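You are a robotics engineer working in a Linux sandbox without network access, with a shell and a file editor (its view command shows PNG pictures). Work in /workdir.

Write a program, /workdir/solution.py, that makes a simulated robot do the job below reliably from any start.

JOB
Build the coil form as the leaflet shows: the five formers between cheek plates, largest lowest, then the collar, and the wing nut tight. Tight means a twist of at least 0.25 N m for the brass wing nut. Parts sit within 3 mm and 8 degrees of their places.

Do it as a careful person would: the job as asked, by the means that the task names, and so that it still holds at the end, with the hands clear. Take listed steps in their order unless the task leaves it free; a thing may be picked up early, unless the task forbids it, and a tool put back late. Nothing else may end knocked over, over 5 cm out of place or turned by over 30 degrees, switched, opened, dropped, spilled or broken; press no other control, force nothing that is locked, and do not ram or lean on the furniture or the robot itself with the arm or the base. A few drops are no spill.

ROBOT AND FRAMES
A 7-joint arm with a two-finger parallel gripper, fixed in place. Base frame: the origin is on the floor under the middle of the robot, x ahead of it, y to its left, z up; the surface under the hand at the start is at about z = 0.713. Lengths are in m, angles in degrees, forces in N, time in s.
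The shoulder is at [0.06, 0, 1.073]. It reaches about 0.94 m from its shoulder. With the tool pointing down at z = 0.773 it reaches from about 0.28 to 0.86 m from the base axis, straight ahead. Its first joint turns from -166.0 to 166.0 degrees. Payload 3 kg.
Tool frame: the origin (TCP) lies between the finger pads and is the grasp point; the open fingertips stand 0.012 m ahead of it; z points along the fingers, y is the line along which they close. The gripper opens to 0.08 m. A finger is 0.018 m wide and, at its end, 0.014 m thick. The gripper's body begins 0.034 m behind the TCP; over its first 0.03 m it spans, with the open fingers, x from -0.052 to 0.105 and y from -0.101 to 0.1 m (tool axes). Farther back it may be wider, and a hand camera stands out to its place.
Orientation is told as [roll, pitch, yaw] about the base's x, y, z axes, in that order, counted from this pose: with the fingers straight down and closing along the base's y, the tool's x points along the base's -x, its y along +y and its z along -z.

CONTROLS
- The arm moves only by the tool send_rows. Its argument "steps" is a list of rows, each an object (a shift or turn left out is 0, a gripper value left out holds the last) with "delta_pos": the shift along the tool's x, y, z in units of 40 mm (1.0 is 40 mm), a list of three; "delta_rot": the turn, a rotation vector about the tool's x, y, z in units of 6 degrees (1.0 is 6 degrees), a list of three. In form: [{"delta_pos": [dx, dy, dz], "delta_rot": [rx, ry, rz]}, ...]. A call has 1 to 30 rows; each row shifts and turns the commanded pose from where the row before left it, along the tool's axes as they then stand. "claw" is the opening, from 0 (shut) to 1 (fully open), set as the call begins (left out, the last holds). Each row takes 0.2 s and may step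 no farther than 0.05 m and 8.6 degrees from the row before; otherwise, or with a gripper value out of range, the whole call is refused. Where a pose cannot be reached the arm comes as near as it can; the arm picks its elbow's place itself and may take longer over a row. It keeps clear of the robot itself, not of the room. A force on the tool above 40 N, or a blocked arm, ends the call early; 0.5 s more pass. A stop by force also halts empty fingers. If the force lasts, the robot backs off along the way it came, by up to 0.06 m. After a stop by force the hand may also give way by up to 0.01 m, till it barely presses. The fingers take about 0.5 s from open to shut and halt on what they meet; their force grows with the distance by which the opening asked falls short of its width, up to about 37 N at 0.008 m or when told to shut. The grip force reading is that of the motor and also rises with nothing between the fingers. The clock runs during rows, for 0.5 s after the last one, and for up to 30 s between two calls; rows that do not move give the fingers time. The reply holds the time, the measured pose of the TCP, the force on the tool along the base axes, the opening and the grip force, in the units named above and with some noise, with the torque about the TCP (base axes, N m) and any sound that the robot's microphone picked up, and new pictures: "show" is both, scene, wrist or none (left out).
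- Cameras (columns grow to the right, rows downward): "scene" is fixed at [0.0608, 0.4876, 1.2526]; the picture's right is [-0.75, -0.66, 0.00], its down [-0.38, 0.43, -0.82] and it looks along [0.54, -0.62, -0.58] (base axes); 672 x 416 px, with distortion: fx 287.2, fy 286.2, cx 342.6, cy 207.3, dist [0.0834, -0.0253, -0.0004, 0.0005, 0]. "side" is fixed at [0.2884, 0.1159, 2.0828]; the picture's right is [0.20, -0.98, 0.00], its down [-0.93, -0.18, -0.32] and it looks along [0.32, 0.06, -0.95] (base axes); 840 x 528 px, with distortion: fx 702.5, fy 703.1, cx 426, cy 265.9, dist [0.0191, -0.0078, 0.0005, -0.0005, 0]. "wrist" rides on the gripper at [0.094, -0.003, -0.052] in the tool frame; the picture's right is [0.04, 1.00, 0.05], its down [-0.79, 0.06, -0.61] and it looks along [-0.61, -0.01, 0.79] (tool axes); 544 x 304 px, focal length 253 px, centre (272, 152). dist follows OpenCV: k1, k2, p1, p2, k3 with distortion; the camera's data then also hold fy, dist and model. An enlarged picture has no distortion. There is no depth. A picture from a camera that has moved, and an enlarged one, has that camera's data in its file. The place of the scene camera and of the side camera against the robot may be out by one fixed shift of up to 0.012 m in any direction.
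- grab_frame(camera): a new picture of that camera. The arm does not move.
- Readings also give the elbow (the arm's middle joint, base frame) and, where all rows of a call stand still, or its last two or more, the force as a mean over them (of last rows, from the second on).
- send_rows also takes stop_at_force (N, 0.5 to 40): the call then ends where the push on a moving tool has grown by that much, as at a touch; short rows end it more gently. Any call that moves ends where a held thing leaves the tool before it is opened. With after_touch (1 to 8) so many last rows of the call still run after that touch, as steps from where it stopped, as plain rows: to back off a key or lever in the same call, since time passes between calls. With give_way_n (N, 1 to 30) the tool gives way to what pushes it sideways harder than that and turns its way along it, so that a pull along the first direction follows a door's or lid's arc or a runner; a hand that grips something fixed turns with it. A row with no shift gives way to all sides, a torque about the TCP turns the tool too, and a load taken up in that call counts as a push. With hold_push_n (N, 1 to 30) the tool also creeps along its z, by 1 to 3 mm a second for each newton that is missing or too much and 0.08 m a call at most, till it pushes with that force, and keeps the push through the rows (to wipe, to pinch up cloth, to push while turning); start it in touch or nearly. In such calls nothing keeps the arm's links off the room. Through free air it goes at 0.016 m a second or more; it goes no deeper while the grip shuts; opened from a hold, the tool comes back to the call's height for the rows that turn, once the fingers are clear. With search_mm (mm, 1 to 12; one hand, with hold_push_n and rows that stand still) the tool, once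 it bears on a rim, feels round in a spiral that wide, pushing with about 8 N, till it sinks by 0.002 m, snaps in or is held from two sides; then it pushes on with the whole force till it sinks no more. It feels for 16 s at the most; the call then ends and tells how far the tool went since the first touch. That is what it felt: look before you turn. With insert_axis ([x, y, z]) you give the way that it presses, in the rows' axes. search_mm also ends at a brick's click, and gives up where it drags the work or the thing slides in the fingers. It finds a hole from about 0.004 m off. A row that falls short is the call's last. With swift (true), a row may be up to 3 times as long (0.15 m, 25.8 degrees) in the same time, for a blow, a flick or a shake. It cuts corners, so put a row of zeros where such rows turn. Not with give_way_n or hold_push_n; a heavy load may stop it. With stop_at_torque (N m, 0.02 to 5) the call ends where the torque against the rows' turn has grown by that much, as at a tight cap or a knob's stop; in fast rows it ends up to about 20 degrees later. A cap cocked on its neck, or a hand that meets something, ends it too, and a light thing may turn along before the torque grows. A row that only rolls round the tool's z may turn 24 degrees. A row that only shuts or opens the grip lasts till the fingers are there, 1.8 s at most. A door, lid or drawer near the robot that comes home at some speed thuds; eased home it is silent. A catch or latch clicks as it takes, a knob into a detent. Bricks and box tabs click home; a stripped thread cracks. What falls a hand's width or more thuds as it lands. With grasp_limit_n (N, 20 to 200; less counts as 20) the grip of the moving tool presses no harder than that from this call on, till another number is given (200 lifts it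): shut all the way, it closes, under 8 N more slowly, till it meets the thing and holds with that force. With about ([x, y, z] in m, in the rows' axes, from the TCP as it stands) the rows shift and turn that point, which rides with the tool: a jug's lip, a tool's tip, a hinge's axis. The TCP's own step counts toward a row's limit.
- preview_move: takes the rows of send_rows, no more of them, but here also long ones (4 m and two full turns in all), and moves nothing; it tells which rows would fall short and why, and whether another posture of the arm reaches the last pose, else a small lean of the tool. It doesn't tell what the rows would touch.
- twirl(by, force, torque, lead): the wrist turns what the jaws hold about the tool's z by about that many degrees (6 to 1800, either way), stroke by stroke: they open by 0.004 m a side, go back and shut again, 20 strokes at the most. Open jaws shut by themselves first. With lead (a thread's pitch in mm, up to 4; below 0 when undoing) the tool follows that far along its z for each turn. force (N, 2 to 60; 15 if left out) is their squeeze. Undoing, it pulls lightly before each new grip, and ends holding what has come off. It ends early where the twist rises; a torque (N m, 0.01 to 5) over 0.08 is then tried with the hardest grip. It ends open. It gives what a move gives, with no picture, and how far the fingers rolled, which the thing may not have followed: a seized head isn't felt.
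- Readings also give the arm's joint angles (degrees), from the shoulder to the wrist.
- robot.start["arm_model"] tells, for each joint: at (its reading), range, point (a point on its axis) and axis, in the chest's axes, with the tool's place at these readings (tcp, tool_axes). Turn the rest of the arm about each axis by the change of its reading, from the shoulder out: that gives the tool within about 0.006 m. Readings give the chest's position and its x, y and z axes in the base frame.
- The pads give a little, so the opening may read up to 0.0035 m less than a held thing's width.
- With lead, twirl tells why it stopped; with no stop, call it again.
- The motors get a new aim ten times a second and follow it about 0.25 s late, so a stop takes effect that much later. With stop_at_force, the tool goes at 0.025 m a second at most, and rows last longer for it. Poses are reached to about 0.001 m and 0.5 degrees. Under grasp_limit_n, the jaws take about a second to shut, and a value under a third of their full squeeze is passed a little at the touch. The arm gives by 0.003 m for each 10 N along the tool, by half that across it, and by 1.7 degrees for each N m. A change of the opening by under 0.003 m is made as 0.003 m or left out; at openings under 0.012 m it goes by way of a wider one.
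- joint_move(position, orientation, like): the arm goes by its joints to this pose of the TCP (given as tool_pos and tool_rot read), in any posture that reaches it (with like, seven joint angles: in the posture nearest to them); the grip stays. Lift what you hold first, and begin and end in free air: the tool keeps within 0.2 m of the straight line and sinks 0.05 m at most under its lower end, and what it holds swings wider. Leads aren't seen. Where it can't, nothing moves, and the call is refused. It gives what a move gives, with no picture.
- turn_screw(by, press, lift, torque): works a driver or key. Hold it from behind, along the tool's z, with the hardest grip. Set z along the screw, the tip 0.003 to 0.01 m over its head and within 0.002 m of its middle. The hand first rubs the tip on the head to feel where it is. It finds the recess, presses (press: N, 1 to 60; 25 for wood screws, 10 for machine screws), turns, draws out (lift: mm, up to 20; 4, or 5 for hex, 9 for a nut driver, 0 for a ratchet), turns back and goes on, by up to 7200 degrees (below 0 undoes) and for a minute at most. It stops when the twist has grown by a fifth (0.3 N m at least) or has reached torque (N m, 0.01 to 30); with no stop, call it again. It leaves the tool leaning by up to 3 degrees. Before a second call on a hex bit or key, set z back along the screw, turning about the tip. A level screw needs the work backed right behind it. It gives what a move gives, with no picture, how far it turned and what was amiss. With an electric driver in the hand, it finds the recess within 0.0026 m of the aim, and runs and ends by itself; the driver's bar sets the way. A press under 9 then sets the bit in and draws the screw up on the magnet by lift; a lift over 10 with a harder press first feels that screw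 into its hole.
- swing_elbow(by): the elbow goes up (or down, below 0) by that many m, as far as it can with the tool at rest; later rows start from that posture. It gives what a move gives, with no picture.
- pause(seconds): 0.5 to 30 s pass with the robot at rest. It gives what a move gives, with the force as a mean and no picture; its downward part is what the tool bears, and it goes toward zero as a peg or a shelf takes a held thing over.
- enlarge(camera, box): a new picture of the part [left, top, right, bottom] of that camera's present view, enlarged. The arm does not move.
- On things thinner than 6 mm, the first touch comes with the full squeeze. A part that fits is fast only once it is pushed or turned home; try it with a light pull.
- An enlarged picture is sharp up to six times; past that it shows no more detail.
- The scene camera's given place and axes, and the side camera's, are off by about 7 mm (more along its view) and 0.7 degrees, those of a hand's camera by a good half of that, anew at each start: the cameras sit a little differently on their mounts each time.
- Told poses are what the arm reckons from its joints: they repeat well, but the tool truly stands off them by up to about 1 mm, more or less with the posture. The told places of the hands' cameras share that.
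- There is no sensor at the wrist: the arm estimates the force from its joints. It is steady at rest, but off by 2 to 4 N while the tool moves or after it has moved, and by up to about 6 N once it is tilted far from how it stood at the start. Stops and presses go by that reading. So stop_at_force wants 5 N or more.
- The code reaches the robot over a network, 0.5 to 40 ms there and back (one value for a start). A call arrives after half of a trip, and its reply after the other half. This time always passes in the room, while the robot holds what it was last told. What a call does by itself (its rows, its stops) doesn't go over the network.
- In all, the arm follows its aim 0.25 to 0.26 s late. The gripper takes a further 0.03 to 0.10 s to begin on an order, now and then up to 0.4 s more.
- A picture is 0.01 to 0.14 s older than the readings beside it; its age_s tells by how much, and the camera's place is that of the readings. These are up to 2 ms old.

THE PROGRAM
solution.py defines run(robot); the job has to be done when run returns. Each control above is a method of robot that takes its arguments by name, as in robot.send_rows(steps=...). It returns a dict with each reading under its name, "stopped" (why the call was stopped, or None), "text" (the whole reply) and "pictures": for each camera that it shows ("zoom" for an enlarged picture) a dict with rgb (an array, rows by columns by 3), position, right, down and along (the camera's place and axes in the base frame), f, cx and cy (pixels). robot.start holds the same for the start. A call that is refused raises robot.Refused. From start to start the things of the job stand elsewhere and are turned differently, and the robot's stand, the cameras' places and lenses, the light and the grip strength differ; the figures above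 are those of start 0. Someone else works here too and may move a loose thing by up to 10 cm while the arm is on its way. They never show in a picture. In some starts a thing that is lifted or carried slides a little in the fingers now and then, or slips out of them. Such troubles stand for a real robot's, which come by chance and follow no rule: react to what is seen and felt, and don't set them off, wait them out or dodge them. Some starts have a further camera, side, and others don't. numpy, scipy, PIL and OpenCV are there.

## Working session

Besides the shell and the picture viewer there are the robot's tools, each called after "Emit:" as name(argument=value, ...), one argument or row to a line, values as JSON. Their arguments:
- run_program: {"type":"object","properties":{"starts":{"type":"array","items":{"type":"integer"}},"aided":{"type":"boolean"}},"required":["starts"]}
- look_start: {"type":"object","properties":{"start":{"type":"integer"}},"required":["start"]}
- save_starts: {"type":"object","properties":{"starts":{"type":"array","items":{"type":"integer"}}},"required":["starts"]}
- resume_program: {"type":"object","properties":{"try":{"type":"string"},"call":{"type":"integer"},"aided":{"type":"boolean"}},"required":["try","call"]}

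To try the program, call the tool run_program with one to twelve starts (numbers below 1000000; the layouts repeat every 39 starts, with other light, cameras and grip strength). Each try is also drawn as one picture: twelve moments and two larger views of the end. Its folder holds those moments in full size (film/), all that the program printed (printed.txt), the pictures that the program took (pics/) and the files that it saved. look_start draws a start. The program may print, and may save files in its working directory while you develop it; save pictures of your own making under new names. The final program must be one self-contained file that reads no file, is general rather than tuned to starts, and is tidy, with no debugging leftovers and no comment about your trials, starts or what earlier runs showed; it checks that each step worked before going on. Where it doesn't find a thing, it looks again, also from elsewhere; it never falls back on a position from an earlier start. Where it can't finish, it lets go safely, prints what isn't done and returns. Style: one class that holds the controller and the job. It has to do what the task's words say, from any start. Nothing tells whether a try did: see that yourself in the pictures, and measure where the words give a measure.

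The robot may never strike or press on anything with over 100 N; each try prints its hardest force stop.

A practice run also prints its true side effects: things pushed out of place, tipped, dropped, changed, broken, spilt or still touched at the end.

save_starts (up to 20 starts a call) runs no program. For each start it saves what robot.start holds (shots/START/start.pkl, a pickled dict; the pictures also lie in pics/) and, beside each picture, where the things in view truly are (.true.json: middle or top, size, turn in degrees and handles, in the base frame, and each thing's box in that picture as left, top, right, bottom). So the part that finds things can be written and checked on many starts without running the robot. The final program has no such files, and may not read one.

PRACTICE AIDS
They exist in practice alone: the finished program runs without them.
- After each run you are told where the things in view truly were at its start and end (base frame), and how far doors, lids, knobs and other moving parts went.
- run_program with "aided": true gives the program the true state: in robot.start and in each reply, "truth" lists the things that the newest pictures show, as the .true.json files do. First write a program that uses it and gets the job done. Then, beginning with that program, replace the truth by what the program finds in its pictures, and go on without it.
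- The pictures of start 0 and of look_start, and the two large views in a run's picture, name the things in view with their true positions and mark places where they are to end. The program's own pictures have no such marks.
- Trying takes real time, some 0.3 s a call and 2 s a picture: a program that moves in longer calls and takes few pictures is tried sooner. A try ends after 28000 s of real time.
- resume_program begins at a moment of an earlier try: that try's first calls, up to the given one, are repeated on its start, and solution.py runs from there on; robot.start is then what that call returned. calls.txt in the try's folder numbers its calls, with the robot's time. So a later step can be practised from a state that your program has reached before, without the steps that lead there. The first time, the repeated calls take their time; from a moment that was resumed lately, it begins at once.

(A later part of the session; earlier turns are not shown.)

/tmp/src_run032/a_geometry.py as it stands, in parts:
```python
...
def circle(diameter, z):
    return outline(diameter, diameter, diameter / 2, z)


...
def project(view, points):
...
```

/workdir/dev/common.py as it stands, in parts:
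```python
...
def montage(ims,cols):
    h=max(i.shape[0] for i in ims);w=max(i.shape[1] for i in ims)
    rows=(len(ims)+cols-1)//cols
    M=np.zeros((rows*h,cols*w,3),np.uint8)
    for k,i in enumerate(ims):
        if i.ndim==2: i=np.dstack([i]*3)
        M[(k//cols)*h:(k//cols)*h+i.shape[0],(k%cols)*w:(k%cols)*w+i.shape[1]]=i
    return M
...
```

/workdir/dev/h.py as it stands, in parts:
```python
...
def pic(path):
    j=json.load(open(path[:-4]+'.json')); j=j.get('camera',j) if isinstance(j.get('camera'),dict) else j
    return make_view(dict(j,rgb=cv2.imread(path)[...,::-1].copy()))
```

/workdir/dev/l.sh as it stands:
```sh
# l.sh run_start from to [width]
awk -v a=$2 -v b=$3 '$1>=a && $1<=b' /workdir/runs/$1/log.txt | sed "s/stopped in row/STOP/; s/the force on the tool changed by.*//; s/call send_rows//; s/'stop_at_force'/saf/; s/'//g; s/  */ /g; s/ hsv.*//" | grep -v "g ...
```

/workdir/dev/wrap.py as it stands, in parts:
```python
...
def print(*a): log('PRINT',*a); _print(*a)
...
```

Emit:
run_program(
  starts=[262,267,268,269,270,271,272,277,282,287,289,291],
  aided=true,
)

```text
start 262: the program ran to its end; ended at 1589 s after 1694 calls; force stops 0; side effects: none; picture: runs/032_start262/film.png
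truly, at the start (base frame, m): former arbor middle [0.523, 0.519, 0.781], turned 41.0 degrees; brown cheek plate middle [0.152, 0.741, 0.725], turned 164.0 degrees; red coil former middle [0.748, 0.295, 0.72], turned 117.0 degrees; brown cheek plate middle [0.218, 0.682, 0.725], turned 137.0 degrees; yellow coil former middle [0.646, 0.337, 0.72], turned -94.0 degrees; brown cheek plate middle [0.265, 0.627, 0.725], turned 142.0 degrees; green coil former middle [0.71, 0.422, 0.72], turned 122.0 degrees; brown cheek plate middle [0.255, 0.837, 0.725], turned -30.0 degrees; blue coil former middle [0.675, 0.223, 0.72], turned -34.0 degrees; brown cheek plate middle [0.312, 0.778, 0.725], turned 136.0 degrees; white coil former middle [0.591, 0.41, 0.72], turned 88.0 degrees; brown cheek plate middle [0.373, 0.722, 0.725], turned 139.0 degrees; clamp collar middle [0.582, 0.299, 0.719], turned -9.0 degrees; brass wing nut middle [0.589, 0.227, 0.724], turned -73.0 degrees; former board middle [0.666, 0.334, 0.709], turned -60.0 degrees
truly, at the end (base frame, m): 
Trying again: DROPPED red former.
Trying again: DROPPED yellow former.
Trying again: DROPPED cheek plate.
Trying again: DROPPED green former.
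Trying again: DROPPED blue former.
Trying again: DROPPED cheek plate.
Trying again: DROPPED white former.
Trying again: the white former was not found.
Trying again: the white former was not found.
Trying again: the white former was not found.
Trying again: the white former was not found.
Trying again: the white former was not found.
Trying again: the white former was not found.
Trying again: the white former was not found.
Trying again: the white former was not found.
Trying again: the white former was not found.
Trying again: the white former was not found.
Trying again: the white former was not found.
Trying again: the white former was not found.
Trying again: the white former was not found.
Trying again: the white former was not found.
Trying again: the white former was not found.
Trying again: the white former was not found.
Stopped, as the white former was not found. Not done: fit the white former, fit the cheek plate, fit the collar, fit the wing nut, tighten the wing nut.

start 267: the program ran to its end; ended at 1347 s after 973 calls; force stops 0; side effects: none; picture: runs/032_start267/film.png
truly, at the start (base frame, m): former arbor middle [0.507, 0.407, 0.796], turned -92.0 degrees; brown cheek plate middle [0.408, 0.733, 0.738], turned -101.0 degrees; red coil former middle [0.512, 0.137, 0.735], turned -49.0 degrees; brown cheek plate middle [0.384, 0.646, 0.738], turned 104.0 degrees; yellow coil former middle [0.611, 0.061, 0.735], turned 15.0 degrees; brown cheek plate middle [0.375, 0.552, 0.738], turned 87.0 degrees; green coil former middle [0.605, 0.24, 0.735], turned 114.0 degrees; brown cheek plate middle [0.534, 0.706, 0.738], turned -104.0 degrees; blue coil former middle [0.509, 0.026, 0.735], turned 128.0 degrees; brown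 cheek plate middle [0.517, 0.624, 0.738], turned -94.0 degrees; white coil former middle [0.458, 0.217, 0.735], turned -85.0 degrees; brown cheek plate middle [0.5, 0.529, 0.738], turned -111.0 degrees; clamp collar middle [0.393, 0.173, 0.733], turned 1.0 degrees; brass wing nut middle [0.411, 0.087, 0.739], turned -107.0 degrees; former board middle [0.53, 0.13, 0.723], turned -80.0 degrees
truly, at the end (base frame, m): former arbor middle [0.507, 0.407, 0.796], turned -92.0 degrees; brown cheek plate middle [0.507, 0.408, 0.83], turned 87.0 degrees; red coil former middle [0.507, 0.408, 0.762], turned -92.0 degrees; brown cheek plate middle [0.507, 0.408, 0.791], turned -92.0 degrees; yellow coil former middle [0.507, 0.407, 0.782], turned 88.0 degrees; brown cheek plate middle [0.507, 0.407, 0.772], turned -92.0 degrees; green coil former middle [0.507, 0.408, 0.801], turned 88.0 degrees; brown cheek plate middle [0.507, 0.407, 0.85], turned -93.0 degrees; blue coil former middle [0.507, 0.407, 0.821], turned 87.0 degrees; brown cheek plate middle [0.507, 0.407, 0.811], turned 88.0 degrees; white coil former middle [0.507, 0.408, 0.84], turned 87.0 degrees; brown cheek plate middle [0.507, 0.407, 0.752], turned 88.0 degrees; clamp collar middle [0.507, 0.408, 0.858], turned 116.0 degrees; brass wing nut middle [0.507, 0.407, 0.875], turned -78.0 degrees; cheek board middle [0.455, 0.632, 0.727], turned -100.0 degrees; former board middle [0.53, 0.13, 0.723], turned -80.0 degrees
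Trying again: DROPPED cheek plate.
Trying again: DROPPED red former.
Trying again: DROPPED yellow former.
Trying again: DROPPED green former.
Trying again: DROPPED blue former.
Trying again: DROPPED cheek plate.
Trying again: DROPPED white former.
Trying again: DROPPED collar.
Trying again: DROPPED wing nut.
The coil form is built and the wing nut is tight.

start 268: the program ran to its end; ended at 1518 s after 1031 calls; force stops 0; side effects: none; picture: runs/032_start268/film.png
truly, at the start (base frame, m): former arbor middle [0.798, 0.004, 0.788], turned -98.0 degrees; brown cheek plate middle [0.648, 0.409, 0.734], turned 85.0 degrees; red coil former middle [0.668, -0.198, 0.728], turned -123.0 degrees; brown cheek plate middle [0.654, 0.32, 0.734], turned -71.0 degrees; yellow coil former middle [0.799, -0.264, 0.728], turned -16.0 degrees; brown cheek plate middle [0.651, 0.221, 0.734], turned 81.0 degrees; green coil former middle [0.822, -0.151, 0.728], turned 66.0 degrees; brown cheek plate middle [0.781, 0.412, 0.734], turned 110.0 degrees; blue coil former middle [0.704, -0.288, 0.728], turned 87.0 degrees; brown cheek plate middle [0.784, 0.317, 0.734], turned 90.0 degrees; white coil former middle [0.719, -0.128, 0.728], turned -29.0 degrees; brown cheek plate middle [0.777, 0.226, 0.734], turned -103.0 degrees; clamp collar middle [0.623, -0.13, 0.727], turned -176.0 degrees; brass wing nut middle [0.6, -0.267, 0.73], turned -58.0 degrees; cheek board middle [0.716, 0.316, 0.722], turned -91.0 degrees
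truly, at the end (base frame, m): former arbor middle [0.798, 0.004, 0.788], turned -98.0 degrees; brown cheek plate middle [0.798, 0.005, 0.746], turned 81.0 degrees; red coil former middle [0.797, 0.004, 0.755], turned -100.0 degrees; brown cheek plate middle [0.798, 0.004, 0.765], turned 80.0 degrees; yellow coil former middle [0.798, 0.005, 0.774], turned 82.0 degrees; brown cheek plate middle [0.797, 0.004, 0.841], turned -99.0 degrees; green coil former middle [0.798, 0.004, 0.793], turned 82.0 degrees; brown cheek plate middle [0.798, 0.004, 0.822], turned 81.0 degrees; blue coil former middle [0.798, 0.004, 0.812], turned 81.0 degrees; brown cheek plate middle [0.798, 0.004, 0.784], turned 82.0 degrees; white coil former middle [0.797, 0.005, 0.831], turned 81.0 degrees; brown cheek plate middle [0.797, 0.004, 0.803], turned -98.0 degrees; clamp collar middle [0.798, 0.004, 0.849], turned -88.0 degrees; brass wing nut middle [0.798, 0.004, 0.866], turned 30.0 degrees; former board middle [0.732, -0.204, 0.717], turned -91.0 degrees; coil form leaflet middle [1.057, -0.042, 0.841], turned -96.0 degrees
Trying again: DROPPED red former.
Trying again: DROPPED yellow former.
Trying again: DROPPED green former.
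Trying again: DROPPED blue former.
Trying again: DROPPED cheek plate.
Trying again: DROPPED white former.
Trying again: DROPPED collar.
Trying again: DROPPED wing nut.
Trying again: the fingers landed on something beside the wing nut.
The coil form is built and the wing nut is tight.

start 269: the program ran to its end; ended at 1377 s after 984 calls; force stops 0; side effects: none; picture: runs/032_start269/film.png
truly, at the start (base frame, m): former arbor middle [0.512, 0.505, 0.775], turned 31.0 degrees; brown cheek plate middle [0.227, 0.664, 0.726], turned 138.0 degrees; red coil former middle [0.669, 0.269, 0.721], turned 108.0 degrees; brown cheek plate middle [0.281, 0.603, 0.726], turned -33.0 degrees; yellow coil former middle [0.799, 0.301, 0.721], turned 51.0 degrees; brown cheek plate middle [0.347, 0.539, 0.726], turned 139.0 degrees; green coil former middle [0.693, 0.402, 0.721], turned -72.0 degrees; brown cheek plate middle [0.327, 0.765, 0.726], turned -62.0 degrees; blue coil former middle [0.688, 0.194, 0.721], turned -174.0 degrees; brown cheek plate middle [0.383, 0.709, 0.726], turned 132.0 degrees; white coil former middle [0.634, 0.318, 0.721], turned 100.0 degrees; brown cheek plate middle [0.447, 0.649, 0.726], turned 118.0 degrees; clamp collar middle [0.582, 0.258, 0.72], turned -5.0 degrees; brass wing nut middle [0.621, 0.224, 0.725], turned 100.0 degrees; former board middle [0.692, 0.289, 0.71], turned -55.0 degrees
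truly, at the end (base frame, m): former arbor middle [0.512, 0.505, 0.775], turned 31.0 degrees; brown cheek plate middle [0.512, 0.505, 0.788], turned -149.0 degrees; red coil former middle [0.512, 0.505, 0.745], turned 31.0 degrees; brown cheek plate middle [0.512, 0.505, 0.771], turned 30.0 degrees; yellow coil former middle [0.512, 0.505, 0.762], turned 31.0 degrees; brown cheek plate middle [0.512, 0.505, 0.736], turned -149.0 degrees; green coil former middle [0.512, 0.505, 0.78], turned 31.0 degrees; brown cheek plate middle [0.512, 0.505, 0.753], turned -149.0 degrees; blue coil former middle [0.512, 0.505, 0.797], turned 30.0 degrees; brown cheek plate middle [0.512, 0.505, 0.806], turned -149.0 degrees; white coil former middle [0.512, 0.505, 0.815], turned -149.0 degrees; brown cheek plate middle [0.512, 0.505, 0.824], turned 31.0 degrees; clamp collar middle [0.512, 0.505, 0.831], turned -151.0 degrees; brass wing nut middle [0.512, 0.505, 0.846], turned 100.0 degrees; cheek board middle [0.333, 0.654, 0.715], turned -44.0 degrees; former board middle [0.694, 0.289, 0.71], turned -55.0 degrees
Trying again: DROPPED cheek plate.
Trying again: DROPPED red former.
Trying again: DROPPED yellow former.
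Trying again: DROPPED cheek plate.
Trying again: DROPPED green former.
Trying again: DROPPED blue former.
Trying again: DROPPED cheek plate.
Trying again: the fingers landed on something beside the cheek plate.
Trying again: the fingers landed on something beside the cheek plate.
Trying again: DROPPED white former.
Trying again: DROPPED collar.
Trying again: DROPPED wing nut.
The coil form is built and the wing nut is tight.

start 270: the program ran to its end; ended at 1380 s after 996 calls; force stops 0; side effects: none; picture: runs/032_start270/film.png
truly, at the start (base frame, m): former arbor middle [0.397, 0.538, 0.789], turned -19.0 degrees; brown cheek plate middle [0.055, 0.717, 0.737], turned 128.0 degrees; red coil former middle [0.56, 0.319, 0.733], turned 122.0 degrees; brown cheek plate middle [0.109, 0.644, 0.737], turned 136.0 degrees; yellow coil former middle [0.675, 0.374, 0.733], turned 27.0 degrees; brown cheek plate middle [0.168, 0.58, 0.737], turned 105.0 degrees; green coil former middle [0.563, 0.454, 0.733], turned 157.0 degrees; brown cheek plate middle [0.16, 0.807, 0.737], turned -47.0 degrees; blue coil former middle [0.619, 0.261, 0.733], turned 38.0 degrees; brown cheek plate middle [0.209, 0.735, 0.737], turned 141.0 degrees; white coil former middle [0.515, 0.359, 0.733], turned 78.0 degrees; brown cheek plate middle [0.267, 0.67, 0.737], turned 123.0 degrees; clamp collar middle [0.488, 0.268, 0.732], turned 12.0 degrees; brass wing nut middle [0.549, 0.241, 0.737], turned 111.0 degrees; cheek board middle [0.16, 0.691, 0.726], turned -51.0 degrees
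truly, at the end (base frame, m): former arbor middle [0.397, 0.538, 0.789], turned -19.0 degrees; brown cheek plate middle [0.397, 0.538, 0.785], turned -19.0 degrees; red coil former middle [0.397, 0.539, 0.758], turned 161.0 degrees; brown cheek plate middle [0.397, 0.538, 0.749], turned 161.0 degrees; yellow coil former middle [0.397, 0.539, 0.776], turned 161.0 degrees; brown cheek plate middle [0.397, 0.538, 0.767], turned -20.0 degrees; green coil former middle [0.397, 0.539, 0.794], turned 161.0 degrees; brown cheek plate middle [0.397, 0.539, 0.821], turned 161.0 degrees; blue coil former middle [0.397, 0.539, 0.812], turned 160.0 degrees; brown cheek plate middle [0.397, 0.538, 0.803], turned -19.0 degrees; white coil former middle [0.397, 0.538, 0.83], turned 160.0 degrees; brown cheek plate middle [0.397, 0.538, 0.839], turned -21.0 degrees; clamp collar middle [0.397, 0.538, 0.847], turned -119.0 degrees; brass wing nut middle [0.397, 0.538, 0.862], turned -75.0 degrees; coil form leaflet middle [0.645, 0.711, 0.844], turned -44.0 degrees; former board middle [0.583, 0.344, 0.722], turned -30.0 degrees
Trying again: DROPPED cheek plate.
Trying again: DROPPED red former.
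Trying again: DROPPED cheek plate.
Trying again: DROPPED yellow former.
Trying again: DROPPED green former.
Trying again: DROPPED cheek plate.
Trying again: DROPPED blue former.
Trying again: DROPPED white former.
Trying again: DROPPED cheek plate.
Trying again: DROPPED collar.
Trying again: DROPPED wing nut.
The coil form is built and the wing nut is tight.

start 271: the program ran to its end; ended at 1288 s after 953 calls; force stops 0; side effects: none; picture: runs/032_start271/film.png
truly, at the start (base frame, m): former arbor middle [0.315, 0.531, 0.778], turned 173.0 degrees; brown cheek plate middle [-0.031, 0.688, 0.729], turned 130.0 degrees; red coil former middle [0.578, 0.372, 0.725], turned 5.0 degrees; brown cheek plate middle [0.037, 0.616, 0.729], turned 121.0 degrees; yellow coil former middle [0.482, 0.313, 0.725], turned 45.0 degrees; brown cheek plate middle [0.098, 0.55, 0.729], turned 129.0 degrees; green coil former middle [0.516, 0.443, 0.725], turned -52.0 degrees; brown cheek plate middle [0.075, 0.782, 0.729], turned -51.0 degrees; blue coil former middle [0.506, 0.247, 0.725], turned -79.0 degrees; brown cheek plate middle [0.137, 0.708, 0.729], turned -52.0 degrees; white coil former middle [0.407, 0.362, 0.725], turned 134.0 degrees; brown cheek plate middle [0.192, 0.647, 0.729], turned 152.0 degrees; clamp collar middle [0.344, 0.323, 0.724], turned -145.0 degrees; brass wing nut middle [0.432, 0.226, 0.729], turned -122.0 degrees; cheek board middle [0.083, 0.665, 0.718], turned -48.0 degrees
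truly, at the end (base frame, m): former arbor middle [0.315, 0.531, 0.778], turned 173.0 degrees; brown cheek plate middle [0.315, 0.531, 0.739], turned -7.0 degrees; red coil former middle [0.316, 0.53, 0.748], turned -7.0 degrees; brown cheek plate middle [0.315, 0.531, 0.774], turned -7.0 degrees; yellow coil former middle [0.315, 0.531, 0.765], turned 173.0 degrees; brown cheek plate middle [0.315, 0.531, 0.809], turned 173.0 degrees; green coil former middle [0.315, 0.531, 0.783], turned -7.0 degrees; brown cheek plate middle [0.316, 0.531, 0.791], turned 174.0 degrees; blue coil former middle [0.316, 0.531, 0.8], turned -8.0 degrees; brown cheek plate middle [0.316, 0.531, 0.757], turned 173.0 degrees; white coil former middle [0.315, 0.531, 0.818], turned -7.0 degrees; brown cheek plate middle [0.316, 0.531, 0.826], turned 173.0 degrees; clamp collar middle [0.315, 0.531, 0.834], turned -100.0 degrees; brass wing nut middle [0.315, 0.531, 0.849], turned 141.0 degrees; former board middle [0.482, 0.343, 0.714], turned -48.0 degrees; coil form leaflet middle [0.605, 0.643, 0.841], turned -49.0 degrees
Trying again: the red former is not where it was.
Trying again: DROPPED red former.
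Trying again: DROPPED yellow former.
Trying again: DROPPED green former.
Trying again: DROPPED blue former.
Trying again: DROPPED white former.
Trying again: the cheek plate slipped out of the fingers.
Trying again: the cheek plate is not seen in the fingers.
Trying again: the cheek plate is not seen in the fingers.
Trying again: DROPPED collar.
Trying again: DROPPED wing nut.
Trying again: the wing nut is not seen in the fingers.
Trying again: the wing nut is not seen in the fingers.
The coil form is built and the wing nut is tight.

start 272: the program ran to its end; ended at 1586 s after 1152 calls; force stops 0; side effects: none; picture: runs/032_start272/film.png
truly, at the start (base frame, m): former arbor middle [0.538, 0.544, 0.789], turned 138.0 degrees; brown cheek plate middle [0.205, 0.721, 0.733], turned -81.0 degrees; red coil former middle [0.827, 0.318, 0.728], turned -170.0 degrees; brown cheek plate middle [0.24, 0.647, 0.733], turned 95.0 degrees; yellow coil former middle [0.72, 0.292, 0.728], turned 110.0 degrees; brown cheek plate middle [0.283, 0.57, 0.733], turned -65.0 degrees; green coil former middle [0.683, 0.397, 0.728], turned -38.0 degrees; brown cheek plate middle [0.321, 0.784, 0.733], turned 117.0 degrees; blue coil former middle [0.767, 0.227, 0.728], turned -75.0 degrees; brown cheek plate middle [0.354, 0.702, 0.733], turned 117.0 degrees; white coil former middle [0.647, 0.276, 0.728], turned -176.0 degrees; brown cheek plate middle [0.398, 0.626, 0.733], turned 125.0 degrees; clamp collar middle [0.639, 0.205, 0.726], turned -39.0 degrees; brass wing nut middle [0.691, 0.165, 0.732], turned -23.0 degrees; former board middle [0.736, 0.286, 0.716], turned -31.0 degrees
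truly, at the end (base frame, m): former arbor middle [0.538, 0.544, 0.789], turned 138.0 degrees; brown cheek plate middle [0.538, 0.544, 0.804], turned -41.0 degrees; red coil former middle [0.539, 0.544, 0.755], turned -42.0 degrees; brown cheek plate middle [0.539, 0.544, 0.824], turned -43.0 degrees; yellow coil former middle [0.538, 0.544, 0.775], turned 140.0 degrees; brown cheek plate middle [0.539, 0.544, 0.785], turned -43.0 degrees; green coil former middle [0.538, 0.544, 0.794], turned -43.0 degrees; brown cheek plate middle [0.539, 0.544, 0.843], turned 136.0 degrees; blue coil former middle [0.538, 0.543, 0.814], turned -43.0 degrees; brown cheek plate middle [0.539, 0.544, 0.765], turned 137.0 degrees; white coil former middle [0.538, 0.544, 0.834], turned -44.0 degrees; brown cheek plate middle [0.539, 0.544, 0.745], turned 137.0 degrees; clamp collar middle [0.538, 0.544, 0.852], turned -169.0 degrees; brass wing nut middle [0.538, 0.544, 0.869], turned 60.0 degrees; cheek board middle [0.3, 0.673, 0.721], turned -64.0 degrees; coil form leaflet middle [0.8, 0.706, 0.836], turned -43.0 degrees
Trying again: DROPPED red former.
Trying again: DROPPED yellow former.
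Trying again: DROPPED cheek plate.
Trying again: DROPPED green former.
Trying again: DROPPED cheek plate.
Trying again: DROPPED blue former.
Trying again: DROPPED cheek plate.
Trying again: DROPPED white former.
Trying again: DROPPED collar.
Trying again: DROPPED wing nut.
The coil form is built and the wing nut is tight.

start 277: the program ran to its end; ended at 1008 s after 875 calls; force stops 0; side effects: none; picture: runs/032_start277/film.png
truly, at the start (base frame, m): former arbor middle [0.524, 0.469, 0.777], turned -129.0 degrees; brown cheek plate middle [0.188, 0.669, 0.721], turned 139.0 degrees; red coil former middle [0.664, 0.32, 0.717], turned 157.0 degrees; brown cheek plate middle [0.252, 0.618, 0.721], turned 158.0 degrees; yellow coil former middle [0.753, 0.333, 0.717], turned 108.0 degrees; brown cheek plate middle [0.324, 0.566, 0.721], turned -43.0 degrees; green coil former middle [0.686, 0.416, 0.717], turned 88.0 degrees; brown cheek plate middle [0.268, 0.77, 0.721], turned 159.0 degrees; blue coil former middle [0.662, 0.229, 0.717], turned 108.0 degrees; brown cheek plate middle [0.338, 0.727, 0.721], turned -15.0 degrees; white coil former middle [0.608, 0.378, 0.717], turned 122.0 degrees; brown cheek plate middle [0.404, 0.675, 0.721], turned -36.0 degrees; clamp collar middle [0.581, 0.273, 0.715], turned -134.0 degrees; brass wing nut middle [0.609, 0.2, 0.719], turned -103.0 degrees; former board middle [0.678, 0.319, 0.705], turned -48.0 degrees
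truly, at the end (base frame, m): former arbor middle [0.524, 0.469, 0.777], turned -129.0 degrees; brown cheek plate middle [0.188, 0.669, 0.721], turned 139.0 degrees; red coil former middle [0.524, 0.469, 0.744], turned -129.0 degrees; brown cheek plate middle [0.252, 0.618, 0.721], turned 158.0 degrees; yellow coil former middle [0.637, 0.423, 0.725], turned 27.0 degrees; brown cheek plate middle [0.524, 0.469, 0.734], turned -129.0 degrees; green coil former middle [0.687, 0.416, 0.717], turned 88.0 degrees; brown cheek plate middle [0.524, 0.469, 0.753], turned -129.0 degrees; blue coil former middle [0.662, 0.229, 0.717], turned 108.0 degrees; brown cheek plate middle [0.338, 0.727, 0.721], turned -15.0 degrees; white coil former middle [0.607, 0.377, 0.717], turned 122.0 degrees; brown cheek plate middle [0.404, 0.675, 0.721], turned -36.0 degrees; clamp collar middle [0.581, 0.273, 0.715], turned -134.0 degrees; brass wing nut middle [0.61, 0.201, 0.719], turned -104.0 degrees; cheek board middle [0.296, 0.672, 0.71], turned -37.0 degrees
Trying again: DROPPED red former.
Trying again: the yellow former is not where it was.
Trying again: DROPPED yellow former.
Trying again: the yellow former was not found.
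Trying again: the yellow former was not found.
Trying again: the yellow former was not found.
Trying again: the yellow former was not found.
Trying again: the yellow former was not found.
Trying again: the yellow former was not found.
Trying again: the yellow former was not found.
Trying again: the yellow former was not found.
Trying again: the yellow former was not found.
Trying again: the yellow former was not found.
Trying again: the yellow former was not found.
Trying again: the yellow former was not found.
Trying again: the yellow former was not found.
Trying again: the yellow former was not found.
Trying again: the yellow former was not found.
Stopped, as the yellow former was not found. Not done: fit the yellow former, fit the cheek plate, fit the green former, fit the cheek plate, fit the blue former, fit the cheek plate, fit the white former, fit the cheek plate, fit the collar, fit the wing nut, tighten the wing nut.

start 282: the program ran to its end; ended at 1257 s after 1101 calls; force stops 0; side effects: none; picture: runs/032_start282/film.png
truly, at the start (base frame, m): former arbor middle [0.35, 0.504, 0.791], turned -75.0 degrees; brown cheek plate middle [0.074, 0.747, 0.738], turned -67.0 degrees; red coil former middle [0.542, 0.326, 0.735], turned -22.0 degrees; brown cheek plate middle [0.124, 0.672, 0.738], turned 134.0 degrees; yellow coil former middle [0.656, 0.305, 0.735], turned -144.0 degrees; brown cheek plate middle [0.168, 0.598, 0.738], turned -30.0 degrees; green coil former middle [0.542, 0.419, 0.735], turned -75.0 degrees; brown cheek plate middle [0.2, 0.814, 0.738], turned -84.0 degrees; blue coil former middle [0.59, 0.251, 0.735], turned -148.0 degrees; brown cheek plate middle [0.245, 0.741, 0.738], turned -72.0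 degrees; white coil former middle [0.478, 0.349, 0.735], turned 35.0 degrees; brown cheek plate middle [0.29, 0.672, 0.738], turned 97.0 degrees; clamp collar middle [0.464, 0.258, 0.733], turned 137.0 degrees; brass wing nut middle [0.478, 0.223, 0.737], turned -8.0 degrees; cheek board middle [0.18, 0.706, 0.728], turned -59.0 degrees
truly, at the end (base frame, m): former arbor middle [0.35, 0.504, 0.791], turned -75.0 degrees; brown cheek plate middle [0.349, 0.504, 0.751], turned 104.0 degrees; red coil former middle [0.35, 0.504, 0.76], turned -75.0 degrees; brown cheek plate middle [0.35, 0.504, 0.769], turned -76.0 degrees; yellow coil former middle [0.35, 0.504, 0.778], turned -75.0 degrees; brown cheek plate middle [0.349, 0.504, 0.787], turned -75.0 degrees; green coil former middle [0.349, 0.504, 0.797], turned -76.0 degrees; brown cheek plate middle [0.2, 0.814, 0.738], turned -84.0 degrees; blue coil former middle [0.442, 0.312, 0.743], turned 13.0 degrees; brown cheek plate middle [0.245, 0.741, 0.738], turned -72.0 degrees; white coil former middle [0.478, 0.349, 0.735], turned 35.0 degrees; brown cheek plate middle [0.349, 0.504, 0.806], turned -75.0 degrees; clamp collar middle [0.464, 0.258, 0.733], turned 137.0 degrees; brass wing nut middle [0.48, 0.223, 0.737], turned -8.0 degrees; cheek board middle [0.18, 0.706, 0.728], turned -59.0 degrees
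Trying again: DROPPED red former.
Trying again: DROPPED cheek plate.
Trying again: DROPPED yellow former.
Trying again: DROPPED green former.
Trying again: DROPPED blue former.
Trying again: the blue former was not found.
Trying again: the blue former was not found.
Trying again: the blue former was not found.
Trying again: the blue former was not found.
Trying again: the blue former was not found.
Trying again: the blue former was not found.
Trying again: the blue former was not found.
Trying again: the blue former was not found.
Trying again: the blue former was not found.
Trying again: the blue former was not found.
Trying again: the blue former was not found.
Trying again: the blue former was not found.
Trying again: the blue former was not found.
Trying again: the blue former was not found.
Trying again: the blue former was not found.
Trying again: the blue former was not found.
Stopped, as the blue former was not found. Not done: fit the blue former, fit the cheek plate, fit the white former, fit the cheek plate, fit the collar, fit the wing nut, tighten the wing nut.

start 287: the program ran to its end; ended at 1686 s after 1745 calls; force stops 0; side effects: none; picture: runs/032_start287/film.png
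truly, at the start (base frame, m): former arbor middle [0.373, 0.527, 0.792], turned 112.0 degrees; brown cheek plate middle [0.018, 0.469, 0.737], turned 25.0 degrees; red coil former middle [0.646, 0.458, 0.732], turned -40.0 degrees; brown cheek plate middle [0.106, 0.469, 0.737], turned -160.0 degrees; yellow coil former middle [0.698, 0.573, 0.732], turned 30.0 degrees; brown cheek plate middle [0.195, 0.475, 0.737], turned -2.0 degrees; green coil former middle [0.554, 0.588, 0.732], turned -4.0 degrees; brown cheek plate middle [0.007, 0.598, 0.737], turned -176.0 degrees; blue coil former middle [0.714, 0.442, 0.732], turned 145.0 degrees; brown cheek plate middle [0.095, 0.605, 0.737], turned 16.0 degrees; white coil former middle [0.549, 0.488, 0.732], turned 177.0 degrees; brown cheek plate middle [0.184, 0.609, 0.737], turned 16.0 degrees; clamp collar middle [0.567, 0.381, 0.73], turned -84.0 degrees; brass wing nut middle [0.675, 0.364, 0.736], turned 72.0 degrees; cheek board middle [0.102, 0.538, 0.725], turned 2.0 degrees
truly, at the end (base frame, m): former arbor middle [0.373, 0.527, 0.792], turned 112.0 degrees; brown cheek plate middle [0.373, 0.527, 0.788], turned -68.0 degrees; red coil former middle [0.373, 0.527, 0.759], turned 112.0 degrees; brown cheek plate middle [0.373, 0.527, 0.807], turned 113.0 degrees; yellow coil former middle [0.373, 0.527, 0.778], turned 112.0 degrees; brown cheek plate middle [0.373, 0.527, 0.749], turned -68.0 degrees; green coil former middle [0.373, 0.527, 0.797], turned 112.0 degrees; brown cheek plate middle [0.299, 0.606, 0.731], turned 167.0 degrees; blue coil former middle [0.373, 0.527, 0.817], turned 112.0 degrees; brown cheek plate middle [0.373, 0.527, 0.768], turned -68.0 degrees; white coil former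 middle [0.419, 0.393, 0.73], turned -4.0 degrees; brown cheek plate middle [0.373, 0.527, 0.827], turned -67.0 degrees; clamp collar middle [0.567, 0.381, 0.73], turned -84.0 degrees; brass wing nut middle [0.675, 0.364, 0.736], turned 72.0 degrees; cheek board middle [0.102, 0.538, 0.725], turned 2.0 degrees
Trying again: DROPPED cheek plate.
Trying again: DROPPED red former.
Trying again: DROPPED cheek plate.
Trying again: DROPPED yellow former.
Trying again: DROPPED green former.
Trying again: DROPPED blue former.
Trying again: DROPPED white former.
Trying again: the white former was not found.
Trying again: the white former was not found.
Trying again: the white former was not found.
Trying again: the white former was not found.
Trying again: the white former was not found.
Trying again: the white former was not found.
Trying again: the white former was not found.
Trying again: the white former was not found.
Trying again: the white former was not found.
Trying again: the white former was not found.
Trying again: the white former was not found.
Trying again: the white former was not found.
Trying again: the white former was not found.
Trying again: the white former was not found.
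Trying again: the white former was not found.
Trying again: the white former was not found.
Stopped, as the white former was not found. Not done: fit the white former, fit the cheek plate, fit the collar, fit the wing nut, tighten the wing nut.

start 289: the program ran to its end; ended at 1721 s after 1734 calls; force stops 0; side effects: none; picture: runs/032_start289/film.png
truly, at the start (base frame, m): former arbor middle [0.527, 0.56, 0.794], turned 143.0 degrees; brown cheek plate middle [0.181, 0.672, 0.739], turned 129.0 degrees; red coil former middle [0.781, 0.303, 0.734], turned -93.0 degrees; brown cheek plate middle [0.239, 0.609, 0.739], turned 136.0 degrees; yellow coil former middle [0.688, 0.345, 0.734], turned -112.0 degrees; brown cheek plate middle [0.304, 0.545, 0.739], turned -79.0 degrees; green coil former middle [0.773, 0.428, 0.734], turned 16.0 degrees; brown cheek plate middle [0.29, 0.775, 0.739], turned -51.0 degrees; blue coil former middle [0.674, 0.288, 0.734], turned 75.0 degrees; brown cheek plate middle [0.344, 0.71, 0.739], turned 133.0 degrees; white coil former middle [0.629, 0.394, 0.734], turned 94.0 degrees; brown cheek plate middle [0.409, 0.648, 0.739], turned -62.0 degrees; clamp collar middle [0.585, 0.35, 0.732], turned -168.0 degrees; brass wing nut middle [0.598, 0.278, 0.738], turned -94.0 degrees
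truly, at the end (base frame, m): former arbor middle [0.527, 0.56, 0.794], turned 143.0 degrees; brown cheek plate middle [0.527, 0.56, 0.771], turned 143.0 degrees; red coil former middle [0.527, 0.56, 0.761], turned -37.0 degrees; brown cheek plate middle [0.527, 0.559, 0.829], turned 143.0 degrees; yellow coil former middle [0.528, 0.56, 0.78], turned -38.0 degrees; brown cheek plate middle [0.361, 0.533, 0.73], turned -85.0 degrees; green coil former middle [0.527, 0.56, 0.8], turned -37.0 degrees; brown cheek plate middle [0.527, 0.56, 0.79], turned -37.0 degrees; blue coil former middle [0.528, 0.56, 0.819], turned 143.0 degrees; brown cheek plate middle [0.528, 0.56, 0.751], turned 143.0 degrees; white coil former middle [0.567, 0.379, 0.741], turned -170.0 degrees; brown cheek plate middle [0.527, 0.56, 0.81], turned -37.0 degrees; clamp collar middle [0.583, 0.351, 0.732], turned -168.0 degrees; brass wing nut middle [0.595, 0.28, 0.738], turned -95.0 degrees; cheek board middle [0.295, 0.66, 0.727], turned -45.0 degrees
Trying again: DROPPED red former.
Trying again: the yellow former slipped out of the fingers.
Trying again: DROPPED yellow former.
Trying again: the yellow former is not where it was.
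Trying again: DROPPED cheek plate.
Trying again: the green former slipped out of the fingers.
Trying again: DROPPED green former.
Trying again: DROPPED blue former.
Trying again: the blue former did not go over the post.
Trying again: DROPPED cheek plate.
Trying again: DROPPED white former.
Trying again: the fingers did not close on the white former.
Trying again: the white former was not found.
Trying again: the white former was not found.
Trying again: the white former was not found.
Trying again: the white former was not found.
Trying again: the white former was not found.
Trying again: the white former was not found.
Trying again: the white former was not found.
Trying again: the white former was not found.
Trying again: the white former was not found.
Trying again: the white former was not found.
Trying again: the white former was not found.
Trying again: the white former was not found.
Trying again: the white former was not found.
Trying again: the white former was not found.
Trying again: the white former was not found.
Stopped, as the white former was not found. Not done: fit the white former, fit the cheek plate, fit the collar, fit the wing nut, tighten the wing nut.

start 291: the program ran to its end; ended at 1405 s after 1033 calls; force stops 0; side effects: none; picture: runs/032_start291/film.png
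truly, at the start (base frame, m): former arbor middle [0.627, 0.019, 0.777], turned -79.0 degrees; brown cheek plate middle [0.451, 0.408, 0.725], turned -79.0 degrees; red coil former middle [0.733, -0.24, 0.72], turned -62.0 degrees; brown cheek plate middle [0.452, 0.329, 0.725], turned 93.0 degrees; yellow coil former middle [0.618, -0.205, 0.72], turned 104.0 degrees; brown cheek plate middle [0.447, 0.242, 0.725], turned -80.0 degrees; green coil former middle [0.705, -0.147, 0.72], turned 91.0 degrees; brown cheek plate middle [0.576, 0.409, 0.725], turned -78.0 degrees; blue coil former middle [0.588, -0.277, 0.72], turned 10.0 degrees; brown cheek plate middle [0.583, 0.325, 0.725], turned 90.0 degrees; white coil former middle [0.584, -0.103, 0.72], turned 90.0 degrees; brown cheek plate middle [0.578, 0.246, 0.725], turned -82.0 degrees; clamp collar middle [0.5, -0.159, 0.719], turned -80.0 degrees; brass wing nut middle [0.51, -0.218, 0.724], turned -129.0 degrees; former board middle [0.63, -0.2, 0.709], turned -87.0 degrees
truly, at the end (base frame, m): former arbor middle [0.627, 0.019, 0.777], turned -78.0 degrees; brown cheek plate middle [0.627, 0.019, 0.736], turned -79.0 degrees; red coil former middle [0.627, 0.019, 0.745], turned 102.0 degrees; brown cheek plate middle [0.576, 0.147, 0.706], turned 98.0 degrees; yellow coil former middle [0.627, 0.019, 0.764], turned 101.0 degrees; brown cheek plate middle [0.627, 0.019, 0.792], turned -79.0 degrees; green coil former middle [0.627, 0.019, 0.782], turned 102.0 degrees; brown cheek plate middle [0.627, 0.019, 0.754], turned -78.0 degrees; blue coil former middle [0.613, -0.115, 0.731], turned 85.0 degrees; brown cheek plate middle [0.627, 0.019, 0.773], turned 102.0 degrees; white coil former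 middle [0.583, -0.103, 0.72], turned 90.0 degrees; brown cheek plate middle [0.579, 0.245, 0.725], turned -83.0 degrees; clamp collar middle [0.5, -0.159, 0.719], turned -80.0 degrees; brass wing nut middle [0.51, -0.218, 0.724], turned -129.0 degrees; cheek board middle [0.515, 0.329, 0.713], turned -89.0 degrees
Trying again: DROPPED red former.
Trying again: the red former slipped out of the fingers.
Trying again: DROPPED cheek plate.
Trying again: DROPPED yellow former.
Trying again: DROPPED green former.
Trying again: DROPPED cheek plate.
Trying again: DROPPED blue former.
Trying again: the blue former was not found.
Trying again: the blue former was not found.
Trying again: the blue former was not found.
Trying again: the blue former was not found.
Trying again: the blue former was not found.
Trying again: the blue former was not found.
Trying again: the blue former was not found.
Trying again: the blue former was not found.
Trying again: the blue former was not found.
Trying again: the blue former was not found.
Trying again: the blue former was not found.
Trying again: the blue former was not found.
Trying again: the blue former was not found.
Trying again: the blue former was not found.
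Trying again: the blue former was not found.
Trying again: the blue former was not found.
Stopped, as the blue former was not found. Not done: fit the blue former, fit the cheek plate, fit the white former, fit the cheek plate, fit the collar, fit the wing nut, tighten the wing nut.
```

```bash
cd /workdir; for p in 262:white 277:yellow 282:blue 287:white 289:white 291:blue; do s=${p%:*}; k=${p#*:}; echo "== $s"; grep TRUTH runs/032_start$s/log.txt | grep -o "('$k'[^)]*)" | uniq | tail -3; grep "PRINT" runs/032_start$s/log.txt | grep -B2 -m1 "not found" | cut -c1-80; done; cat dev/mont.py
```

```text
== 262
('white', 591, 410, 720, 88.0, 0)
('white', 591, 409, 720, 88.0, 0)
571 765 PRINT Trying again: DROPPED cheek plate.
635 852 PRINT Trying again: DROPPED white former.
755 935 PRINT Trying again: the white former was not found.
== 277
('yellow', 753, 333, 717, 108.0, 0)
('yellow', 701, 351, 717, 107.0, 0)
('yellow', 637, 423, 725, 27.0, 27)
227 282 PRINT Trying again: the yellow former is not where it was.
250 325 PRINT Trying again: DROPPED yellow former.
334 408 PRINT Trying again: the yellow former was not found.
== 282
('blue', 590, 251, 735, -148.0, 0)
('blue', 442, 312, 743, 13.0, 90)
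378 458 PRINT Trying again: DROPPED green former.
478 591 PRINT Trying again: DROPPED blue former.
556 670 PRINT Trying again: the blue former was not found.
== 287
('white', 549, 488, 732, 177.0, 0)
('white', 419, 393, 730, -4.0, 90)
597 762 PRINT Trying again: DROPPED blue former.
708 926 PRINT Trying again: DROPPED white former.
830 1013 PRINT Trying again: the white former was not found.
== 289
('white', 566, 372, 739, -47.0, 25)
('white', 567, 379, 741, 157.0, 90)
('white', 567, 379, 741, -170.0, 90)
788 1054 PRINT Trying again: DROPPED white former.
819 1095 PRINT Trying again: the fingers did not close on the white former.
889 1146 PRINT Trying again: the white former was not found.
== 291
('blue', 588, -277, 720, 10.0, 0)
('blue', 613, -115, 731, 85.0, 23)
543 600 PRINT Trying again: DROPPED cheek plate.
607 680 PRINT Trying again: DROPPED blue former.
661 761 PRINT Trying again: the blue former was not found.
import sys;sys.path.insert(0,'/workdir/dev')
from common import *
import os
out=sys.argv[1];cols=int(sys.argv[2]);sc=float(sys.argv[3])
ims=[]
for f in sys.argv[4:]:
    im=cv2.imread(f)
    if sc!=1: im=cv2.resize(im,None,fx=sc,fy=sc,interpolation=cv2.INTER_AREA if sc<1 else cv2.INTER_CUBIC)
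    cv2.putText(im,os.path.basename(f)[:-4],(3,14),0,.5,(0,255,255),1); ims.append(im)
cv2.imwrite(out,montage(ims,cols))
```

```bash
cd /workdir && cat > dev/t15.py <<'E'
exec(open('/workdir/dev/h.py').read())
CASES={277:('yellow former',(637,423,725)),282:('blue former',(442,312,743)),287:('white former',(419,393,730)),289:('white former',(567,379,741)),291:('blue former',(613,-115,731))}
def views(s,n=3):
    p=np.array(CASES[s][1])*1e-3; out=[]
    fs=sorted(glob.glob('/workdir/runs/032_start%d/pics/*wrist.png'%s),key=lambda f:int(os.path.basename(f).split('_')[0]))[-9:]
    for f in fs:
        v=pic(f); u=project(v,p); out.append((np.linalg.norm(u-[272,152]),f,v,u))
    return sorted(out,key=lambda o:o[0])[:n]
if __name__=='__main__':
    ims=[]
    for s in CASES:
        for d,f,v,u in views(s,2):
            print(s,f,u); im=v['rgb'][...,::-1].copy(); cv2.circle(im,tuple(int(a) for a in u),45,(0,255,255),1); ims.append(im)
    cv2.imwrite('/tmp/m.png',montage(ims,2))
E
python dev/t15.py; ls runs/032_start262/pics | wc -l;  ls runs/032_start262/pics | sort -n | grep -v json | grep -v zoom | tail -30 | tr '\n' ' '; sh dev/l.sh 032_start262 630 690 130 | head -60
```

```text
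277 /workdir/runs/032_start277/pics/889_wrist.png [263.  163.8]
277 /workdir/runs/032_start277/pics/891_wrist.png [272.8 133. ]
282 /workdir/runs/032_start282/pics/1116_wrist.png [235.  130.7]
282 /workdir/runs/032_start282/pics/1120_wrist.png [244.2 190.9]
287 /workdir/runs/032_start287/pics/1752_wrist.png [294.  189.9]
287 /workdir/runs/032_start287/pics/1740_wrist.png [261.9  82.2]
289 /workdir/runs/032_start289/pics/1731_wrist.png [277.9 160.3]
289 /workdir/runs/032_start289/pics/1737_wrist.png [262.7 188.1]
291 /workdir/runs/032_start291/pics/1058_wrist.png [241.5 139.2]
291 /workdir/runs/032_start291/pics/1060_wrist.png [250.4  84.8]
2326
1584_wrist.png 1590_wrist.png 1596_wrist.png 1602_wrist.png 1608_wrist.png 1614_wrist.png 1620_wrist.png 1626_wrist.png 1631_scene.png 1634_wrist.png 1640_wrist.png 1646_wrist.png 1652_wrist.png 1658_wrist.png 1664_wrist.png 1670_wrist.png 1676_wrist.png 1682_wrist.png 1687_scene.png 1690_wrist.png 1696_wrist.png 1702_wrist.png 1708_wrist.png 1714_wrist.png 1720_wrist.png 1726_wrist.png 1732_wrist.png 1738_wrist.png 1743_scene.png 1745_scene.png 630 842 {saf: 7.0} [595.1 409.2 729.3] F [0.5, -0.6, -1.8] Tz 0.12 w 0.0407 q7 22.9 
631 844 {claw: 0.0} [595.1 409.1 729.2] F [0.6, -0.7, -1.4] Tz 0.12 w 0.0281 q7 22.9 
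632 846 {saf: 12} [596.1 409.3 754. ] F [-0.6, -0.3, -0.9] Tz -0.12 w 0.0281 q7 23.3 
634 850 {claw: 1.0} [524.4 440.8 896.8] F [-1.1, 0.9, -0.8] Tz 0.06 w 0.0799 q7 -22.2 heard: thud
635 852 {claw: 0.0} [524.4 441.1 896.9] F [-1.0, 0.5, -0.9] Tz 0.03 w 0.0 q7 -22.1 
635 852 DROP white former 12 22 [524.4 440.8 896.8] y68.1 t160.1
635 852 PRINT Trying again: DROPPED white former.
637 852 ADD 9 white former real 895 cpu 74
643 856 fit 137 check_arbor arbor 0.72 d [-0.2 0.2 -0. ] [-0. 0. 0.2] 
644 856 fit 138 accept white 0.00 d [0. 0. 0.] [0. 0. 0.] 
645 856 fit 139 trace_part white 0.14 d [ 0.9 -0.8 -0. ] [ 0. 0. 58.5] 
646 856 fit 140 trace_part white 0.00 d [0. 0. 0.] [0. 0. 0.] 
647 856 fit 141 trace_part white 0.48 d [-34.3 25.3 -0. ] [-0. 0. 90.2] 
650 860 fit 142 survey white 0.53 d [ 0. -0.8 0. ] [ 0. 0. -0.8] share 1.00
651 860 fit 143 survey white 0.33 d [ 0.5 -0. 0. ] [-0. -0. -1.3] 
652 860 fit 144 survey white 0.26 d [ 4.2 -2.8 0.8] [0. 0. 3.4] 
653 860 fit 145 survey white 0.40 d [-0.4 -1.3 -0. ] [ 0. -0. -5.] 
653 860 survey [524.4 441.1] missing {white former: 1}
656 864 fit 146 survey white 0.34 d [-0.8 -1. 0. ] [0. 0. 3.4] 
657 864 fit 147 survey white 0.26 d [ 1.7 -0.4 -0. ] [-0. 0. -3.9] 
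658 864 fit 148 survey white 0.38 d [ 0.1 -0.1 0. ] [ 0. 0. -0.2] 
659 864 fit 149 survey white 0.34 d [ 0. -2.3 0. ] [ 0. 0. -10.3] 
659 864 survey [506.4 319.6] missing {white former: 1}
662 867 fit 150 survey white 0.51 d [ 2.5 -0.4 -0. ] [-0. 0. -2.3] share 1.00
663 867 fit 151 survey white 0.42 d [ 25.2 -3.8 -17.9] [ -9.5 -14.2 -1.9] 
664 867 fit 152 survey white 0.23 d [-0.8 -1.7 -0. ] [ 0. -0. -4.6] 
665 867 fit 153 survey white 0.42 d [-1. -0.8 0. ] [ 0. -0. 6.6] 
665 867 survey [666.2 498.6] missing {white former: 1}
668 872 fit 154 survey white 0.37 d [ 1.5 -1.8 0. ] [ 0. -0. -1.9] 
669 872 fit 155 survey white 0.35 d [ 0.5 1.3 -0. ] [ 0. -0. 0.2] 
670 872 fit 156 survey white 0.39 d [ 1.2 -1. -0. ] [ 0. 0. -1.8] 
671 872 fit 157 survey white 0.46 d [ 0.8 0.2 -0. ] [-0. 0. -0.3] 
671 872 survey [327.4 479.5] missing {white former: 1}
674 876 fit 158 survey white 0.36 d [-0.3 -0.1 -0. ] [-0. 0. 8.8] 
675 876 fit 159 survey white 0.45 d [ 0.6 -0.1 0. ] [ 0. -0. 2.4] 
676 876 fit 160 survey white 0.36 d [-9.4 -8.9 -0. ] [-0. -0. -0.] 
677 876 fit 161 survey white 0.44 d [12. -6.7 0. ] [ 0. -0. -3.9] 
677 876 survey [487.2 658.5] missing {white former: 1}
680 881 fit 162 survey white 0.43 d [ 2. -4.2 -0. ] [ 0. -0. 1.] 
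681 881 fit 163 survey white 0.30 d [10.4 0.7 -0.4] [-0. 0. -1.6] 
682 881 fit 164 survey white 0.49 d [-4.9 -3.6 4.6] [-3.9 5.8 -1. ] 
683 881 fit 165 survey white 0.44 d [13.8 -7.1 0. ] [-0. 0. 1.3] 
683 881 survey [685.4 159.8] missing {white former: 1}
686 885 fit 166 survey white 0.36 d [1.5 1. 0. ] [-0. 0. -0.5] 
687 885 fit 167 survey white 0.45 d [ 6.3 2. -0. ] [ 0. 0. -0.2] 
688 885 fit 168 survey white 0.34 d [-2.2 -3.6 -0. ] [-0. 0. 5.9] 
689 885 fit 169 survey white 0.38 d [-1.4 -3.9 5. ] [ 0. 0. -0.4] 
689 885 survey [845.2 338.8] missing {white former: 1}
```

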